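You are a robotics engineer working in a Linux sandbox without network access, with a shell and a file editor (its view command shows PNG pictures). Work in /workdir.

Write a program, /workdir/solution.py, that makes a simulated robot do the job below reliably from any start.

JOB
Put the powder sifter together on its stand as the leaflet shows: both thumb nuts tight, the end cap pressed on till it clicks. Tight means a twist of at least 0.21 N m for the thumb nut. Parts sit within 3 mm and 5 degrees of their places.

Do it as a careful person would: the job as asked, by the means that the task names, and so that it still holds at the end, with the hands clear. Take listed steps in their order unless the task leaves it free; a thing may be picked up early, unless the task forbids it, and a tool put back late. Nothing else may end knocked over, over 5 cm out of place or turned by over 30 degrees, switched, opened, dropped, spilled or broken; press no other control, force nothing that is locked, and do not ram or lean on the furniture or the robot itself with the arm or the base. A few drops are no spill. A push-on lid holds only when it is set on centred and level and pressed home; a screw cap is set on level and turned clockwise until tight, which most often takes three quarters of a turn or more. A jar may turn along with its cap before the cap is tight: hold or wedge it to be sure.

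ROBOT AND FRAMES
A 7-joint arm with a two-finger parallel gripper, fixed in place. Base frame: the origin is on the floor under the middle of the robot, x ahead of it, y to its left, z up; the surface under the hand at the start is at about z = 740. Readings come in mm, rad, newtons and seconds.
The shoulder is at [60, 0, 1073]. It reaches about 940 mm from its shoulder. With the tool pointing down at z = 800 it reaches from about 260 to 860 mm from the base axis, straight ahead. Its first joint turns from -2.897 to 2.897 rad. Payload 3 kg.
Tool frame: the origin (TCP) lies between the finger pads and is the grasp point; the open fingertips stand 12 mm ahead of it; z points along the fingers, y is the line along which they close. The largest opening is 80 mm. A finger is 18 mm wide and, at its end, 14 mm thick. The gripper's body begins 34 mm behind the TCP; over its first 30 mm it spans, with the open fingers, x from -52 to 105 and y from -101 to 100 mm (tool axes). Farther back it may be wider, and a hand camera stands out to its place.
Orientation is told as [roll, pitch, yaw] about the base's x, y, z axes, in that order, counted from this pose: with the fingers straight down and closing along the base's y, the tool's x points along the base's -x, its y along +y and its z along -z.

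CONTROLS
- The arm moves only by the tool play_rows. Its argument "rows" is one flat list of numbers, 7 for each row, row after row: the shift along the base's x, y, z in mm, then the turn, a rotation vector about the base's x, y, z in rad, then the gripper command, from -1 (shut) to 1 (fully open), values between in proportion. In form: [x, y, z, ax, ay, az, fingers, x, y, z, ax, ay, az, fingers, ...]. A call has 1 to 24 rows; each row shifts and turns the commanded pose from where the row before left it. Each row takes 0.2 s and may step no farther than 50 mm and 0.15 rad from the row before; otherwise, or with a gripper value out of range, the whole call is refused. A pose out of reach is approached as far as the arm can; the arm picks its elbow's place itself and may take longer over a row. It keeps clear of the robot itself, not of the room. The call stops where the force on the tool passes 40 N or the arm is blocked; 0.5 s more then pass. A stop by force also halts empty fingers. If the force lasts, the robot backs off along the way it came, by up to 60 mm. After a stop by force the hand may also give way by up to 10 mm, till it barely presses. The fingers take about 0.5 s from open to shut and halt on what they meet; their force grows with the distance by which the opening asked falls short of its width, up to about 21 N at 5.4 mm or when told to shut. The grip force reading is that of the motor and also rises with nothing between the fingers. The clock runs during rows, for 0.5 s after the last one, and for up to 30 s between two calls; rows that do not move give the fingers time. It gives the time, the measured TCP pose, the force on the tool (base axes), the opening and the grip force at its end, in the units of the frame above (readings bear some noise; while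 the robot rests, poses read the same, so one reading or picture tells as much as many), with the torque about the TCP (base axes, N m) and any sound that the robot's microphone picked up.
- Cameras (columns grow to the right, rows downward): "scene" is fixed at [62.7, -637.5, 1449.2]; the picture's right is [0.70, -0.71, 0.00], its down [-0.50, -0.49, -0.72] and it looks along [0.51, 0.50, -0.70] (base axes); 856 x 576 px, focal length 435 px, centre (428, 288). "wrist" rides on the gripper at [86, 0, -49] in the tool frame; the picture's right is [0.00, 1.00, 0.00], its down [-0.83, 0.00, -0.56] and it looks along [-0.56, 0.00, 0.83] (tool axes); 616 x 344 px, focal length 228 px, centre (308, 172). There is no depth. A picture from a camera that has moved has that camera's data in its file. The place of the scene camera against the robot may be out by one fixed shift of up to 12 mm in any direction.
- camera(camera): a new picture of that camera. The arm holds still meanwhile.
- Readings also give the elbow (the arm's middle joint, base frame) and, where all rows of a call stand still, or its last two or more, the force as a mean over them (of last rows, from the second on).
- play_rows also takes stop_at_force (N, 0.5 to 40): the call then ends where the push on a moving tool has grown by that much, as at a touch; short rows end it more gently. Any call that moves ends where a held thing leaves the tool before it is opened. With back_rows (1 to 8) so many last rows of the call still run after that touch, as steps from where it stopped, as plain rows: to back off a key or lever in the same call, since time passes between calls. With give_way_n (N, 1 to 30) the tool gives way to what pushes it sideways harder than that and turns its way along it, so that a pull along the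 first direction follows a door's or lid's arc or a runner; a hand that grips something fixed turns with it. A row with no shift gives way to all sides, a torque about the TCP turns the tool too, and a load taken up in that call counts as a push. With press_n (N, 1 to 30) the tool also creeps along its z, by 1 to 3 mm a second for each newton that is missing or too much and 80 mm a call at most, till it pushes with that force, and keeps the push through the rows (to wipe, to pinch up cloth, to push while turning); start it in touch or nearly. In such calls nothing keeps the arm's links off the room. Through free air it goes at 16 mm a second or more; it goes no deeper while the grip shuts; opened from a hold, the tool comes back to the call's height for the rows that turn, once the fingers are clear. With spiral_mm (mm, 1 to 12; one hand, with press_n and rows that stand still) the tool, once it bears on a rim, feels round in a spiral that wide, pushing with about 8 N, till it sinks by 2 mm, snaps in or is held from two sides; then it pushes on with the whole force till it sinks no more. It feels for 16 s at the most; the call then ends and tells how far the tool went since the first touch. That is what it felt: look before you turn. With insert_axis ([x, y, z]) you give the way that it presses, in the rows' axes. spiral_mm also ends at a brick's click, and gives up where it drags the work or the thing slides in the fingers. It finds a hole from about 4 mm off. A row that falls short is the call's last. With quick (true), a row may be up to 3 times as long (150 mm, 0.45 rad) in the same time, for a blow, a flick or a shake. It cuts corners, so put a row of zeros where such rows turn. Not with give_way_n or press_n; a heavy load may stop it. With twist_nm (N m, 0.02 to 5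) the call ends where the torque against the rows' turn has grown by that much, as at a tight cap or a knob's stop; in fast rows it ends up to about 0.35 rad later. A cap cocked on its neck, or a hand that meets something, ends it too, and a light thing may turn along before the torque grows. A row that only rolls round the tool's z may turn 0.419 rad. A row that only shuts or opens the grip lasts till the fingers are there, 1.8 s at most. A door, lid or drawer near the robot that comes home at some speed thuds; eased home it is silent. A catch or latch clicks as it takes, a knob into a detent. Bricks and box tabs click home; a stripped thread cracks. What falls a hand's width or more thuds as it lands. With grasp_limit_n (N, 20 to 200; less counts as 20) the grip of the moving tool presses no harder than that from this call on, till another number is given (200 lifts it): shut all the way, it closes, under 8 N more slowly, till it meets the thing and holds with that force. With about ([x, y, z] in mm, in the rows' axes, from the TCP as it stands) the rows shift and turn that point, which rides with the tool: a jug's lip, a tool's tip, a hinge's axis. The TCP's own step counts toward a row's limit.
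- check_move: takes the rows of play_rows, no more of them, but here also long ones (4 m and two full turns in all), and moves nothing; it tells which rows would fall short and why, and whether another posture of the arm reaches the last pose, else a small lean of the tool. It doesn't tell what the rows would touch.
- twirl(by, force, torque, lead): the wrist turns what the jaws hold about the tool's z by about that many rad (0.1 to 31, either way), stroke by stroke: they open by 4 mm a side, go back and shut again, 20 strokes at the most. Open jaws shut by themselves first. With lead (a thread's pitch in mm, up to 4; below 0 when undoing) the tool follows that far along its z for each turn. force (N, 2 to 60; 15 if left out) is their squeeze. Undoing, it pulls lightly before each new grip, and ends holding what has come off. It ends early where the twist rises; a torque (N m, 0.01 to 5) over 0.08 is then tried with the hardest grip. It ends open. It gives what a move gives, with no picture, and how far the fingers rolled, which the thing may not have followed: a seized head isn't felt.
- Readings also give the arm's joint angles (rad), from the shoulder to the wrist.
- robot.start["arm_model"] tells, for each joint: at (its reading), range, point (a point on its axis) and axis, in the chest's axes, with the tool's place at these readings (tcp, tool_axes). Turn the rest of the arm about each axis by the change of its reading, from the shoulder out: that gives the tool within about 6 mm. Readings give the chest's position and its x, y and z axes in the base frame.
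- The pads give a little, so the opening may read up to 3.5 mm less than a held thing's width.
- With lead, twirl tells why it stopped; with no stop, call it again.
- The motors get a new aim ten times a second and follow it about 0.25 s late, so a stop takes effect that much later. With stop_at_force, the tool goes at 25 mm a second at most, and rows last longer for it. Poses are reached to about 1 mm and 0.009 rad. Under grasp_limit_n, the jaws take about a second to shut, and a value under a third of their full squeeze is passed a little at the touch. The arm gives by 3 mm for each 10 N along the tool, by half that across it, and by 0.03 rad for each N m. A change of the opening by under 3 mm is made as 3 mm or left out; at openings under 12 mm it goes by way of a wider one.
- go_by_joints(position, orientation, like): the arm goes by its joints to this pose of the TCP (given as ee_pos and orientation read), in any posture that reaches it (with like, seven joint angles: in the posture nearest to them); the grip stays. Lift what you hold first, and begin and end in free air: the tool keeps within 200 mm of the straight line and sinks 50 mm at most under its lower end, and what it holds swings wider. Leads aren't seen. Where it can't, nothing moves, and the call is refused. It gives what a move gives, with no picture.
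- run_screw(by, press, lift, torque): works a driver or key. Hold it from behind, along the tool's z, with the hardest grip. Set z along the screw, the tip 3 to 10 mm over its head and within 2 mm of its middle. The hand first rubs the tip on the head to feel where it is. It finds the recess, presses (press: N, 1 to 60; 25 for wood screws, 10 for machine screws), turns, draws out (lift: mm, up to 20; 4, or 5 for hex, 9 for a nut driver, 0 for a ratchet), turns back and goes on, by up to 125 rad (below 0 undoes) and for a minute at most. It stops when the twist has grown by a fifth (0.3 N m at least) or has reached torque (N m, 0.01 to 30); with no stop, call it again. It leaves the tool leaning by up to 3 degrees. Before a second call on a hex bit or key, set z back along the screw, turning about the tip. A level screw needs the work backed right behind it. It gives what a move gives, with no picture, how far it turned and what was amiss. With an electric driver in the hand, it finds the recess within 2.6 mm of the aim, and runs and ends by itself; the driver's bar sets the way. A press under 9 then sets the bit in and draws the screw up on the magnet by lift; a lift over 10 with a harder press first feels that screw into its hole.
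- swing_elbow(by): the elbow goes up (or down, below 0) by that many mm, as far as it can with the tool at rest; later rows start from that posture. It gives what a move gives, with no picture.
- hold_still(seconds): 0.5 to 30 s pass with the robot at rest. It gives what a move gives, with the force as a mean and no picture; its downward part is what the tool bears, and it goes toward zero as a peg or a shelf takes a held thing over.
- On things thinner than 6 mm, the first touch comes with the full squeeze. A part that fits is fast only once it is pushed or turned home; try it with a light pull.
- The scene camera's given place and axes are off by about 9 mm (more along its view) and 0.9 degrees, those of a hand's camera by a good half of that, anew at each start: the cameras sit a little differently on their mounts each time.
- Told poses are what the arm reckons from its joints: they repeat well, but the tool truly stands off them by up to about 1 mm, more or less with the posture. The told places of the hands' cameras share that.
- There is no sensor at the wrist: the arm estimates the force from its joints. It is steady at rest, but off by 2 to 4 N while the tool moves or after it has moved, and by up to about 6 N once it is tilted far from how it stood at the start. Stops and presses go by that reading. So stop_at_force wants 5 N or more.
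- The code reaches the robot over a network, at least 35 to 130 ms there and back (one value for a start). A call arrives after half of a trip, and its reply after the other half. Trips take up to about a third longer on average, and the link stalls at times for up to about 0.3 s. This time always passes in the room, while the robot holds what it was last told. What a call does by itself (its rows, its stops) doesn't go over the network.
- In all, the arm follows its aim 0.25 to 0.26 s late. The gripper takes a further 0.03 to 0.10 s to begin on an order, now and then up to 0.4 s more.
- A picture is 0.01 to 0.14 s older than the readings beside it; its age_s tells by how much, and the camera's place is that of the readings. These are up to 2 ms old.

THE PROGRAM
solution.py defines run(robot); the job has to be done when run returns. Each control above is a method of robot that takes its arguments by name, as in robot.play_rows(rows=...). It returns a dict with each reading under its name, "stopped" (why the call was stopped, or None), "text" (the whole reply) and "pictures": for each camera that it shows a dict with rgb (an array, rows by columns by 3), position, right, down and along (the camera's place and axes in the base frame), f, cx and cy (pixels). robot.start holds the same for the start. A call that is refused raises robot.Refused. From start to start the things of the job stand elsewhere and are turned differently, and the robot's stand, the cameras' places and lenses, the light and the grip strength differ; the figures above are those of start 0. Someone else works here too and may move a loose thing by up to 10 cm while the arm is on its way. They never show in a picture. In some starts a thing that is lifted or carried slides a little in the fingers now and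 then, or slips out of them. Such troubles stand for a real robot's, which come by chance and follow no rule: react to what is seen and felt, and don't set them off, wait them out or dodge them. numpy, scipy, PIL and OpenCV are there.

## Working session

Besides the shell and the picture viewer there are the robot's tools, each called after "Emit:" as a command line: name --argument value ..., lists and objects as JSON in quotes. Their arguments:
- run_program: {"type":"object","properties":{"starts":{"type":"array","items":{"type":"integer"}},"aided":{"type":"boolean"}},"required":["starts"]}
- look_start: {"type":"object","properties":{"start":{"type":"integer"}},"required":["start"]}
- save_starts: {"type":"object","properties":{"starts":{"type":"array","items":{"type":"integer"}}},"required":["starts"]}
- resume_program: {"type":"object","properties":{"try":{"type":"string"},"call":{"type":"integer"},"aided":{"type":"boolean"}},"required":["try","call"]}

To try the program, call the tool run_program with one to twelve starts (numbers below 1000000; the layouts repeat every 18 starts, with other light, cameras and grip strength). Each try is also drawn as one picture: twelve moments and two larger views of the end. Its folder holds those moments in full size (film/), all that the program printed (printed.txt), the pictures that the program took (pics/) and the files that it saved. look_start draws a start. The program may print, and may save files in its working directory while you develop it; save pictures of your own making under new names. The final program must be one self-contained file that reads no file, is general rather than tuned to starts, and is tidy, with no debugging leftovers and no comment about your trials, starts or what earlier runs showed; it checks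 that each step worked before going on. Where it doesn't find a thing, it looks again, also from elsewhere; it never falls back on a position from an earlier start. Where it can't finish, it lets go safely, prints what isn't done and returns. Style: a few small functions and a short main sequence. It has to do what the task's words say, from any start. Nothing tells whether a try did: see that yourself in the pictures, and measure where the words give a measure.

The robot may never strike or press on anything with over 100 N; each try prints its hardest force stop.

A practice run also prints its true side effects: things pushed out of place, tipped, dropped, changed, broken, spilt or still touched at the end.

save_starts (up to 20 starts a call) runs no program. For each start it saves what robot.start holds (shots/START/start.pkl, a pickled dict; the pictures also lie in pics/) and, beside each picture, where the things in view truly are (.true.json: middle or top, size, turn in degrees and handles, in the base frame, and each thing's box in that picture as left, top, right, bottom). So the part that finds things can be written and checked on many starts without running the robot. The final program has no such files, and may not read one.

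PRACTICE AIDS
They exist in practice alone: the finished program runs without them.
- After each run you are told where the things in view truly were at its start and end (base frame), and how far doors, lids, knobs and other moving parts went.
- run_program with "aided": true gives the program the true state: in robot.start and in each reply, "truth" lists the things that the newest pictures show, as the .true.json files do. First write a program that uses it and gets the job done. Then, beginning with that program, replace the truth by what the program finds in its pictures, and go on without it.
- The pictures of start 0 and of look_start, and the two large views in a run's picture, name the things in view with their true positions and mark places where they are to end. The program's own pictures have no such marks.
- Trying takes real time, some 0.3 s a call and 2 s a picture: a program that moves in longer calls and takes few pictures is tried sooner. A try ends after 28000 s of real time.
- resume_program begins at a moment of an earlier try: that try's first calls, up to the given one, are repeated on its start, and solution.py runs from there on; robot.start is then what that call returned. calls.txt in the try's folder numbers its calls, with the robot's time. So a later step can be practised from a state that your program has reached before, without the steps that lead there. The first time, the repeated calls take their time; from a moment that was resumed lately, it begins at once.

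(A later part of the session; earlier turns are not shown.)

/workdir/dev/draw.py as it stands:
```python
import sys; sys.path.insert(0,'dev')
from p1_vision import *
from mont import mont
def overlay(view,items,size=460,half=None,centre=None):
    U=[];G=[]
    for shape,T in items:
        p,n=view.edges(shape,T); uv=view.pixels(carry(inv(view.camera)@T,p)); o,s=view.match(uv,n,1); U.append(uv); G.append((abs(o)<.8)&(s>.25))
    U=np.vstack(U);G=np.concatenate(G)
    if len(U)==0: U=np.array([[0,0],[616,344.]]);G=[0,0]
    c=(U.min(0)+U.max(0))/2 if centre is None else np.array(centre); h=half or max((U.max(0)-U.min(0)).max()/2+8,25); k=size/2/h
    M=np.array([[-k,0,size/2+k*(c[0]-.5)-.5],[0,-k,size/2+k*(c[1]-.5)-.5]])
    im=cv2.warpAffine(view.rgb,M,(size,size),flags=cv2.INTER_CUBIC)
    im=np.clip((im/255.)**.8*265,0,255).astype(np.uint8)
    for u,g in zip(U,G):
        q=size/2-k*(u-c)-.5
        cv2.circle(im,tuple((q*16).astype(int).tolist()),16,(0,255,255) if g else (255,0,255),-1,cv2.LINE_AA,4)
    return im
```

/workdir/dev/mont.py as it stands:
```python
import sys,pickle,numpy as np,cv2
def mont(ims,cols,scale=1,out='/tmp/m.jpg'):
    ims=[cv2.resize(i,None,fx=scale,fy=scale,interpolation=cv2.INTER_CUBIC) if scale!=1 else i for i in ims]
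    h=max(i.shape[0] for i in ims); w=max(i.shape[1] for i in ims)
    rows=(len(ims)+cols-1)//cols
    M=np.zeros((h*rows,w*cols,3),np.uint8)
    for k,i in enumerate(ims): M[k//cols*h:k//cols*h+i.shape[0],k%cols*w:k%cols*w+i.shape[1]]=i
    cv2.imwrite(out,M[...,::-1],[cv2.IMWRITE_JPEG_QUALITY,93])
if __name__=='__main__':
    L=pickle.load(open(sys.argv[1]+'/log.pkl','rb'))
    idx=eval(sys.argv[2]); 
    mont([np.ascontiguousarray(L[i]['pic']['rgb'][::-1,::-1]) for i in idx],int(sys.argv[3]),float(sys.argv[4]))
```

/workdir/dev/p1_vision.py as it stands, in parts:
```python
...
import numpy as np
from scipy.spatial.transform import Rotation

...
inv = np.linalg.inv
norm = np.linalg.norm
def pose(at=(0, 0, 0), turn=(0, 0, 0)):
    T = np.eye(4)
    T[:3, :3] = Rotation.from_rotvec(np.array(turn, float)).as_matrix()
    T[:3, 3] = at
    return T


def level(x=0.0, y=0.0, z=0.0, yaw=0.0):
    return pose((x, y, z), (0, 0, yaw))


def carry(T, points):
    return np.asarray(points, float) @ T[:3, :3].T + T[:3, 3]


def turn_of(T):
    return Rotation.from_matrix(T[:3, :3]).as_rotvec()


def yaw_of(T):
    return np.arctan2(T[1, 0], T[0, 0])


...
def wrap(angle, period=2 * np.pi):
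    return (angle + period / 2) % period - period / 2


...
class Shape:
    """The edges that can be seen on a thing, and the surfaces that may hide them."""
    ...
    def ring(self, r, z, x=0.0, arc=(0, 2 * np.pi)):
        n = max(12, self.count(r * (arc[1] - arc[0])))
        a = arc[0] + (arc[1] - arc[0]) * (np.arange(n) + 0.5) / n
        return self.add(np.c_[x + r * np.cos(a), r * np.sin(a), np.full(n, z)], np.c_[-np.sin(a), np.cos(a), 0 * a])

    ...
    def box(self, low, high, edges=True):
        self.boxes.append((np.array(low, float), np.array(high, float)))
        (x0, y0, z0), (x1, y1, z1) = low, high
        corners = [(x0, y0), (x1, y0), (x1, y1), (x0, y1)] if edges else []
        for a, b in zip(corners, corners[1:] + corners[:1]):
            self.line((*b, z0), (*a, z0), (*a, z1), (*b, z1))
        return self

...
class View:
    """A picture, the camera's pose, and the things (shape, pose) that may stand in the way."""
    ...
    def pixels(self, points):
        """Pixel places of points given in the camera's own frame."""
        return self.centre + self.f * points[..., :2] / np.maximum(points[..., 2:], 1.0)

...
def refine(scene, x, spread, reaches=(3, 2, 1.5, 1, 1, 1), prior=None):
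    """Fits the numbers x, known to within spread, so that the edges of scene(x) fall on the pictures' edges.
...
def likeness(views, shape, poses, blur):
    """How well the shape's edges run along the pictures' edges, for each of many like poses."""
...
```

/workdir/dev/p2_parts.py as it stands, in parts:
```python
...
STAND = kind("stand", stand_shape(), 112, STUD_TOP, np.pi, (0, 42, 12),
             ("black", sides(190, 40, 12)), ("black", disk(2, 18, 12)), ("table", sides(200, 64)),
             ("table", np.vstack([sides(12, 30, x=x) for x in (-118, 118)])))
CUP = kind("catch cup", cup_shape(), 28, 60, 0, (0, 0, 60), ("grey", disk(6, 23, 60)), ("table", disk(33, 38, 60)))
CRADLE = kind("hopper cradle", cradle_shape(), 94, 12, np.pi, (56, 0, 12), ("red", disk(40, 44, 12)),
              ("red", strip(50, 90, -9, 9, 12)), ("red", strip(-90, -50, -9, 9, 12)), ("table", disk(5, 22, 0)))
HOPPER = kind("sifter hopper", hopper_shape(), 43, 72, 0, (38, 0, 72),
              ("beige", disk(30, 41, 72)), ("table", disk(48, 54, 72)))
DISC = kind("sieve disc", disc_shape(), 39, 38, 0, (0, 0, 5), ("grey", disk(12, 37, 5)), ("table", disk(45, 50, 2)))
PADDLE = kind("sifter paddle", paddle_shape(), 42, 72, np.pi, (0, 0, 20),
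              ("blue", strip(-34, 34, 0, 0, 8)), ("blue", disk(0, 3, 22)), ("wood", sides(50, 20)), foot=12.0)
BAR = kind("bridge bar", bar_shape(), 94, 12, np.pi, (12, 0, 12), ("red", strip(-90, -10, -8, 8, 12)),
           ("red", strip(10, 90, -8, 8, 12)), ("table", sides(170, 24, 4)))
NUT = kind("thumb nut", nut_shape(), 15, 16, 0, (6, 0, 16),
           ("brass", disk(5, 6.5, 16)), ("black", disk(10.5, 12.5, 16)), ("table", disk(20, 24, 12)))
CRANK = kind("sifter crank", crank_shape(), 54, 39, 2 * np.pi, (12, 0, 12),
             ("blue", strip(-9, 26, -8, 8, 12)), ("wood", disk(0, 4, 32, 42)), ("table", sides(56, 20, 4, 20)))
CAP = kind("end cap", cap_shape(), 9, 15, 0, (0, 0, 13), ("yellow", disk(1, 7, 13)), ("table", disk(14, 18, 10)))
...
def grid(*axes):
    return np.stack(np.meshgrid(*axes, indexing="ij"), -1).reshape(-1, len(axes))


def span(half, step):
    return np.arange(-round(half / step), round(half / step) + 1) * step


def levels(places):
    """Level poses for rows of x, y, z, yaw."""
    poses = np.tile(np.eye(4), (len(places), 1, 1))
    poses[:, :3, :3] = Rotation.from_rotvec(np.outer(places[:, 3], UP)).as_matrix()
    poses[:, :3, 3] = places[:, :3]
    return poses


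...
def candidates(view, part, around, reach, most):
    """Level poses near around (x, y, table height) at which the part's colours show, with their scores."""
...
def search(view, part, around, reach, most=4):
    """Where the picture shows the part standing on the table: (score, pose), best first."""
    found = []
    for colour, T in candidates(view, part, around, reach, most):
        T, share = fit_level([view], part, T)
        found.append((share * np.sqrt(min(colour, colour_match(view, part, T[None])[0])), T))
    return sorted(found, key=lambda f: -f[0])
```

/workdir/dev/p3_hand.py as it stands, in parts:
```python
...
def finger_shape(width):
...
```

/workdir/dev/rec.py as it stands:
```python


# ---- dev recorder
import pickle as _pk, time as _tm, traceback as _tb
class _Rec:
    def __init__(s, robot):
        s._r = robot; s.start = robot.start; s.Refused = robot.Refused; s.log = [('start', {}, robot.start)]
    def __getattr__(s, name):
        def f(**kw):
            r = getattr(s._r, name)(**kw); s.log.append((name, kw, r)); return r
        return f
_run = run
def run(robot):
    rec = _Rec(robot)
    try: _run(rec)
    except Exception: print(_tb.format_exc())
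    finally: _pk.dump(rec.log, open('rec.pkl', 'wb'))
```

```bash
cd /workdir; python3 - <<'E'
import pickle,numpy as np,glob
L=pickle.load(open(sorted(glob.glob('runs/*_start17/rec.pkl'))[-1],'rb'))
P=np.array([np.r_[r['ee_pos'],np.array(r['orientation'])*1000] for n,kw,r in L[1:]])-[400,300,1000,0,0,600]
np.set_printoptions(linewidth=220,suppress=True)
print(P[0])
for a,b in ((1,21),(21,41),(41,61),(61,81),(81,101),(101,131),(131,151)):
    print(a); 
    for j in ((0,1,2) if a<61 else (0,1,2,3,4,5)): print('  ',' '.join(f'{v:.1f}' if j<3 else f'{v:.0f}' for v in P[a:b,j]))
E
```

```text
[ 0.  -0.2  0.3  0.   4.   1. ]
1
   0.0 0.0 1.0 1.0 1.0 1.0 1.0 1.7 1.6 1.6 2.5 2.5 2.5 2.5 2.5 2.5 3.6 3.5 3.5 3.6
   -0.2 -0.2 -0.6 -0.6 -0.6 -0.6 -0.6 -0.1 0.0 0.0 -0.3 -0.3 -0.3 -0.3 -0.3 -0.3 -0.6 -0.6 -0.6 -0.5
   0.2 0.3 0.2 0.3 0.3 0.2 0.3 0.3 0.3 0.3 0.4 0.4 0.4 0.4 0.4 0.4 0.5 0.5 0.5 0.5
21
   3.8 3.8 3.8 3.8 3.8 4.1 4.0 4.0 4.0 4.0 4.6 4.6 4.6 4.6 4.6 4.6 4.6 4.6 4.6 4.6
   0.5 0.4 0.4 0.4 0.4 1.3 1.3 1.3 1.3 1.3 2.4 2.3 2.3 2.3 2.3 3.4 3.3 3.3 3.3 3.3
   0.5 0.5 0.5 0.5 0.5 0.3 0.3 0.3 0.3 0.3 0.3 0.3 0.3 0.3 0.3 0.3 0.3 0.3 0.3 0.3
41
   4.6 4.5 4.1 4.1 4.1 4.1 4.1 4.1 4.1 4.1 4.2 4.2 4.2 4.2 4.2 4.0 4.0 4.0 4.0 4.0
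   3.3 4.4 4.0 4.0 4.0 4.1 4.1 4.1 4.1 4.1 4.0 4.0 4.0 4.0 4.0 4.0 4.0 4.0 4.0 4.0
   0.3 -0.2 -0.3 -0.3 -0.4 -1.4 -1.2 -1.2 -1.2 -1.2 -2.3 -2.1 -2.1 -2.1 -2.1 -3.5 -3.3 -3.3 -3.3 -3.3
61
   4.0 4.1 4.0 4.1 4.0 4.1 4.1 4.1 4.1 4.1 4.1 4.1 4.1 4.1 4.1 4.1 4.1 4.1 4.1 4.1
   4.0 4.0 4.0 4.0 4.0 4.0 4.0 4.0 4.0 4.0 4.0 4.0 4.0 4.0 4.0 4.0 4.0 4.0 3.9 3.9
   -3.8 -3.7 -3.8 -3.8 -3.8 -3.8 -3.8 -3.8 -3.8 -3.8 -3.8 -3.8 -3.8 -3.8 -3.8 -3.8 -3.8 -3.8 -3.8 -3.8
   2 2 2 2 2 2 2 2 2 2 2 2 2 2 2 2 2 2 2 2
   2 2 2 2 2 2 2 2 2 2 2 2 2 2 2 2 2 2 2 2
   5 5 5 5 5 14 14 14 14 23 23 23 23 23 32 32 32 32 40 40
81
   4.1 4.1 4.0 4.1 4.1 4.1 4.1 4.1 4.1 4.1 4.1 4.1 4.2 4.1 4.1 4.1 4.0 4.1 4.1 4.1
   3.9 3.9 3.8 3.8 3.8 3.8 3.8 3.7 3.7 3.7 3.7 3.7 3.7 3.6 3.6 3.6 3.7 3.6 3.6 3.6
   -3.8 -3.8 -3.8 -3.8 -3.8 -3.8 -3.8 -3.6 -3.8 -3.8 -3.8 -3.8 -3.6 -3.8 -3.8 -3.8 -3.7 -3.8 -3.8 -3.8
   2 2 9 9 9 9 9 14 14 14 14 14 19 19 19 19 28 28 28 33
   2 2 -5 -5 -5 -5 -5 -12 -12 -12 -12 -12 -19 -17 -17 -17 -19 -19 -19 -26
   40 40 41 41 41 41 41 41 41 41 41 41 39 40 40 40 40 40 40 40
101
   4.3 4.4 4.4 4.4 4.5 4.5 4.4 4.4 4.3 4.5 4.4 4.6 4.5 3.3 4.1 4.0 4.2 4.0 4.1 4.2 4.2 4.0 4.3 4.1 4.4 4.2 4.4 4.3 4.2 4.4
   3.5 3.6 3.6 3.6 3.5 3.5 3.8 3.4 3.5 3.5 3.3 3.2 3.3 3.5 3.3 3.5 3.5 3.4 3.5 3.7 3.6 3.5 3.7 3.7 3.6 3.6 3.5 3.5 3.4 3.5
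   -7.2 -9.5 -13.0 -15.7 -18.7 -21.8 -24.8 -28.0 -30.7 -33.8 -36.8 -39.7 -42.9 -46.0 -49.0 -52.1 -54.9 -58.3 -61.4 -64.1 -67.2 -70.4 -73.2 -75.8 -78.6 -81.5 -84.8 -87.6 -90.8 -93.7
   33 33 33 33 33 33 33 33 33 33 33 33 33 33 33 33 33 33 33 33 33 33 33 33 33 33 33 33 33 33
   -27 -27 -27 -25 -26 -26 -26 -24 -26 -26 -26 -26 -26 -26 -24 -26 -26 -25 -25 -26 -26 -25 -25 -26 -26 -26 -26 -26 -26 -26
   39 39 39 39 39 39 39 39 39 39 39 39 39 39 39 39 39 38 38 39 39 39 39 39 39 39 39 39 39 39
131
   4.3 4.3 4.3 4.3 4.2 4.0 4.3 4.5 4.3 4.2 4.3 4.3 4.3 5.2 5.1 5.1 5.1 5.1 5.1 6.3
   3.5 3.6 3.4 3.4 3.3 3.1 4.2 4.2 3.9 4.2 4.3 4.2 4.3 3.9 3.9 3.9 3.9 3.9 3.9 3.5
   -90.8 -87.8 -84.6 -81.4 -78.4 -75.6 -72.4 -70.3 -66.9 -63.8 -63.7 -63.8 -63.8 -63.8 -63.8 -63.8 -63.8 -63.8 -63.8 -63.9
   33 33 33 33 33 33 33 33 33 33 33 33 33 33 33 33 33 33 33 33
   -26 -26 -26 -26 -26 -26 -26 -26 -26 -26 -26 -26 -26 -26 -26 -26 -26 -26 -26 -26
   39 39 39 39 39 39 39 39 39 39 39 39 39 39 39 39 39 39 39 39
```

```bash
cd /workdir
cat > dev/p4_calib.py <<'E'


# ---------------------------------------------------------------- calibration on the stand

def fit_free(view, shape, T, spread, reaches=(3, 2, 1.5, 1, 1)):
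    """The pose near T (spread: 3 shifts, 3 turns) that fits the picture, and the share of the edges found."""
    x, share, _ = refine(lambda x: [(view, shape, T @ pose(x[:3], x[3:]))], np.zeros(6), spread, reaches)
    return T @ pose(x[:3], x[3:]), share


def sight_stand(view, guess):
    """Where a camera that is not yet calibrated sees the stand, or None."""
    for _, T in candidates(view, STAND, guess[:3, 3], 70, 1):
        T = T @ level(yaw=np.pi * (T[:3, 0] @ guess[:3, 0] < 0))
        sight = (T[:3, 3] - view.camera[:3, 3]) / (view.camera[2, 3] - T[2, 3])
        for wide, deep, step in ((12, 20, 2.0), (3, 5, 0.8)):
            places = grid(span(wide, step), span(wide, step), span(deep, 2 * step), span(wide / 160, step / 120))
            places[:, :2] -= np.outer(places[:, 2], T[:2, :2].T @ sight[:2])
            poses = T @ levels(places)
            T = poses[likeness([view], STAND.shape, poses, 0.7 * step).argmax()]
        T, share = fit_free(view, STAND.shape, T, (5, 5, 5, 0.02, 0.02, 0.02))
        if share > 0.45:
            return T
    return None


def solve_mount(sightings, guess):
    """The camera's true place on its mount and the stand's pose, from (view, pose seen) pairs."""
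    marks = grid([-90, 90], [-40, 40], [10, 120])
    spread = np.r_[10, 10, 10, 0.015, 0.015, 0.015, 50, 50, 1.0, 0.2]

    def seen(x, view):
        return view.told @ inv(pose(x[:3], x[3:6])) @ inv(view.told) @ guess @ level(*x[6:10])

    def misfit(x):
        return np.r_[np.ravel([carry(seen(x, view), marks) - carry(T, marks) for view, T in sightings]) / 2, x / spread]

    x = least_squares(misfit, np.zeros(10), x_scale=spread, loss="soft_l1").x
    x = np.r_[x, np.zeros(3 * len(sightings))]
    spread = np.r_[spread, np.full(3 * len(sightings), 0.3)]
    x, share, _ = refine(lambda x: [(view, STAND.shape, pose(x[10 + 3 * i:13 + 3 * i]) @ seen(x, view))
                                    for i, (view, _) in enumerate(sightings)], x, spread, (2, 1.5, 1, 1, 1), 0 * x)
    return pose(x[:3], x[3:6]), guess @ level(*x[6:10]), share
E
sed -i 's/^from scipy.spatial.transform/from scipy.optimize import least_squares\nfrom scipy.spatial.transform/' dev/p1_vision.py
cat > dev/load.py <<'E'
import sys,pickle,json,glob,time; sys.path.insert(0,'/workdir/dev')
exec(''.join(open(f).read() for f in sorted(glob.glob('/workdir/dev/p[0-9]_*.py'))))
from draw import overlay,mont
np.set_printoptions(linewidth=200,suppress=True)
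def views(run):
    L=pickle.load(open(run+'/rec.pkl','rb')); V=[]; last=L[0][2]
    for i,(n,kw,r) in enumerate(L):
        if 'ee_pos' in r: last=r
        if n=='camera' and kw['camera']=='wrist':
            v=View(r['pictures']['wrist']); v.hand=pose(last['ee_pos'],Rotation.from_euler('xyz',last['orientation']).as_rotvec()); v.width=last['gripper_width']
            v.screens=[(finger_shape(v.width),v.hand)]; v.call=i; v.truth=r.get('truth'); V.append(v)
    return L,V
KINDS={k.name:k for k in (CUP,CRADLE,HOPPER,DISC,PADDLE,BAR,NUT,CRANK,CAP)}
E
cat > /tmp/a.py <<'E'
exec(open('dev/load.py').read())
for k in range(3):
    L,V=views(f'runs/006_start{k}'); t=time.time()
    score,S=max([c for p in L[0][2]["pictures"].values() for c in candidates(View(p), STAND, (0, 0, 740), 900, 1)],key=lambda c:c[0])
    si=[(v,sight_stand(v,S)) for v in V[:5]]; print([None if T is None else T[:3,3].round(1).tolist() for v,T in si])
    M,S,sh=solve_mount([s for s in si if s[1] is not None],S); print(M[:3,3].round(1),(turn_of(M)*1e3).round(1),S[:3,3].round(1),np.degrees(yaw_of(S)).round(1),sh,time.time()-t)
    for v in V: v.camera=v.told@M
    for th in L[0][2]['truth']:
        if th['name'] not in KINDS: continue
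        K=KINDS[th['name']]; o=[]; t=time.time()
        for v in V[4:7]:
            f=search(v,K,S[:3,3],560)
            for sc,T in f[:3]:
                c=carry(T,(21*(K is CRANK),0,0))-th['centre']
                o.append(f"{sc:.2f}"+(f"({c[0]:.1f},{c[1]:.1f}"+(f",{np.degrees(wrap(yaw_of(T)-np.radians(th['yaw']),K.period)):.1f}" if K.period else '')+')' if norm(c[:2])<15 else 'X'))
            o.append('|')
        print(th['name'][-6:],*o,round(time.time()-t,1))
E
python3 /tmp/a.py
```

```text
[[604.3, -288.2, 746.9], [599.6, -284.9, 744.5], [596.8, -289.6, 746.6], [598.9, -293.5, 746.6], [601.9, -287.5, 747.7]]
[-4.5  0.4  6.7] [4.  5.4 0.7] [ 600.8 -290.1  740.5] -135.1 0.8736543909348442 9.788172006607056
ch cup 0.68(0.3,0.0) 0.23X 0.16X | 0.67(-1.3,-0.5) 0.27X 0.23X | 0.76(0.0,-1.0) 0.46X 0.15X | 0.9
cradle | 0.84(0.2,-0.3,0.3) | | 1.1
hopper 0.30X 0.08X 0.04X | 0.89(-0.3,0.3) 0.16X 0.10X | 0.09X 0.07X 0.05X | 0.5
e disc 0.23X 0.16X 0.00X | 0.19X 0.18X 0.00X | 1.00(-0.2,-0.3) 0.25X 0.15X | 0.7
paddle 0.73(-1.2,-0.0,-0.5) | | 0.40(0.1,0.1,-0.4) 0.09X | 0.4
ge bar 0.98(-0.6,0.1,-0.2) 0.44X 0.38X | 0.98(-1.5,-0.5,-0.4) 0.47X 0.43X | 0.92(-0.5,-0.2,-0.2) 0.37X 0.35X | 1.3
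 crank 0.76(-0.1,0.5,-0.7) 0.15X | | 0.94(0.1,0.1,-0.7) | 0.3
mb nut 0.91(0.3,0.3) 0.57X | 0.75(-0.5,0.0) 0.39X | 0.84(0.5,-0.4) 0.44X 0.12X | 0.4
mb nut 0.91X 0.57(-0.9,-0.2) | 0.75X 0.39(-1.2,0.1) | 0.84X 0.44(-2.0,-1.4) 0.12X | 0.5
nd cap 0.84(-0.2,0.5) | 0.54(-1.2,-0.0) 0.19X | 0.77(0.2,-0.1) | 0.3
[[366.3, 530.6, 730.4], [363.7, 538.1, 732.3], [354.9, 532.1, 730.1], [357.0, 524.3, 730.1], [357.1, 530.3, 729.5]]
[ -3.5  -1.2 -10.9] [-7.  -0.5  1.3] [360.5 529.7 739.8] -45.0 0.8753850462055447 9.196340560913086
ch cup 0.87(0.8,0.0) 0.42X 0.40X | 0.65(0.8,1.4) 0.41X 0.17X | 0.71(1.2,0.9) 0.39X 0.18X | 0.9
cradle 0.18(2.3,-5.7,1.9) | 0.92(-0.4,-1.0,-0.1) 0.09X | | 1.4
hopper 0.75(0.3,-0.6) 0.19X 0.07X | 0.71(0.2,-0.7) 0.08X 0.07X | 0.03X 0.03X 0.02X | 0.5
e disc 0.80(0.7,-0.8) 0.20X 0.00X | 0.71(0.4,-0.7) 0.24X 0.09X | 0.80(1.5,-0.5) 0.22X 0.19X | 0.7
paddle 0.79(0.6,-1.7,0.4) 0.05X | | 0.61(0.5,-0.6,0.3) | 0.4
ge bar 0.97(-0.2,-1.0,-0.3) 0.38X 0.37X | 0.79(-0.6,-0.8,-0.2) 0.36X 0.29X | 0.98(0.2,-1.0,-0.3) 0.44X 0.36X | 1.4
 crank 0.91(0.4,-0.5,0.5) 0.06X | 0.69(0.2,0.1,0.6) | 0.91(0.7,-0.4,0.7) | 0.4
mb nut 0.91(0.5,-0.4) 0.50X 0.06X | 0.83(0.3,-0.1) 0.63X | 0.85(1.9,-0.7) 0.63X 0.08X | 0.4
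mb nut 0.91X 0.50(-0.4,-0.2) 0.06X | 0.83X 0.63(-0.5,-0.1) | 0.85X 0.63(0.6,-0.4) 0.08X | 0.4
nd cap 0.79(0.4,-0.9) 0.29X 0.20(-7.5,1.5) | 0.71(0.2,-0.5) 0.58(0.0,-0.5) 0.20X | 0.82(0.8,-0.7) 0.17X | 0.4
[[286.2, 460.9, 729.4], [290.0, 460.8, 728.1], [291.4, 455.7, 729.3], [293.0, 461.0, 729.1], [287.3, 451.0, 732.7]]
[-0.9  8.2 -7.5] [-4.2  2.1  2. ] [289.7 459.6 740.6] 135.1 0.861995753715499 9.136958599090576
ch cup 0.79(-0.2,-0.1) 0.37X 0.15X | 0.67(-0.3,0.6) 0.37X 0.18X | 0.29(5.9,-4.9) 0.26X 0.22X | 1.0
cradle 0.15(0.1,-7.1,2.3) | 0.88(-0.6,0.4,-0.5) | 0.66(1.1,-1.3,-0.4) | 1.6
hopper 0.65(-0.4,-0.4) 0.07X 0.06X | 0.75(-0.3,0.3) 0.11X 0.08X | 0.03X 0.02X 0.02X | 0.5
e disc 0.67(-0.4,-0.5) 0.20X 0.10X | 0.73(-1.9,0.8) 0.21X 0.00X | 0.86(0.3,-0.4) 0.13X 0.00X | 0.8
paddle 0.67(0.5,-0.8,-0.1) 0.07X | | | 0.3
ge bar 0.97(-0.9,0.5,0.0) 0.40X 0.35X | 0.94(-2.5,1.5,-0.0) 0.46X 0.41X | 0.94(-0.1,-0.1,0.0) 0.35X 0.34X | 1.4
 crank 0.86(0.2,-0.4,0.2) | | | 0.2
mb nut 0.76(-0.3,-0.7) 0.33X | 0.59(-1.9,0.4) 0.39X | 0.58(0.5,-1.8) | 0.3
mb nut 0.76X 0.33(0.1,-0.4) | 0.59X 0.39(-0.7,0.2) | 0.58X | 0.3
nd cap 0.84(0.2,0.0) | 0.77(-0.4,1.1) 0.21(-9.5,9.3) | 0.88(0.7,-0.3) | 0.3
```

```bash
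cd /workdir; cat > /tmp/a.py <<'E'
exec(open('dev/load.py').read())
ims=[]
for i in (7,13,5,12,3,8,17,0):
    s=pickle.load(open(f'shots/{i}/start.pkl','rb')); v=View(s['pictures']['scene']); H=level(*s['ee_pos'])
    c=v.pixels(carry(inv(v.camera)@H,[-10,0,70])); d=norm(v.camera[:3,3]-H[:3,3]); h=v.f*170/d; k=220/h
    im=cv2.warpAffine(v.rgb,np.array([[k,0,220-k*c[0]],[0,k,220-k*c[1]]]),(440,440),flags=cv2.INTER_CUBIC)
    for sh,col in ((Shape(4).box((-32,-101,34),(32,101,100)),(255,0,0)),(Shape(4).box((-105,-21,34),(-66,21,70)),(0,255,0)),(Shape(4).box((32,-21,34),(52,21,90)),(255,255,0)),(Shape(4).ring(50,110).ring(50,140),(0,255,255))):
        for u in v.pixels(carry(inv(v.camera)@H,sh.points)): cv2.circle(im,tuple(((u-c)*k+220).astype(int).tolist()),1,col,-1)
    ims.append(im)
mont(ims,4)
E
python3 /tmp/a.py
```

```text
(no output)
```

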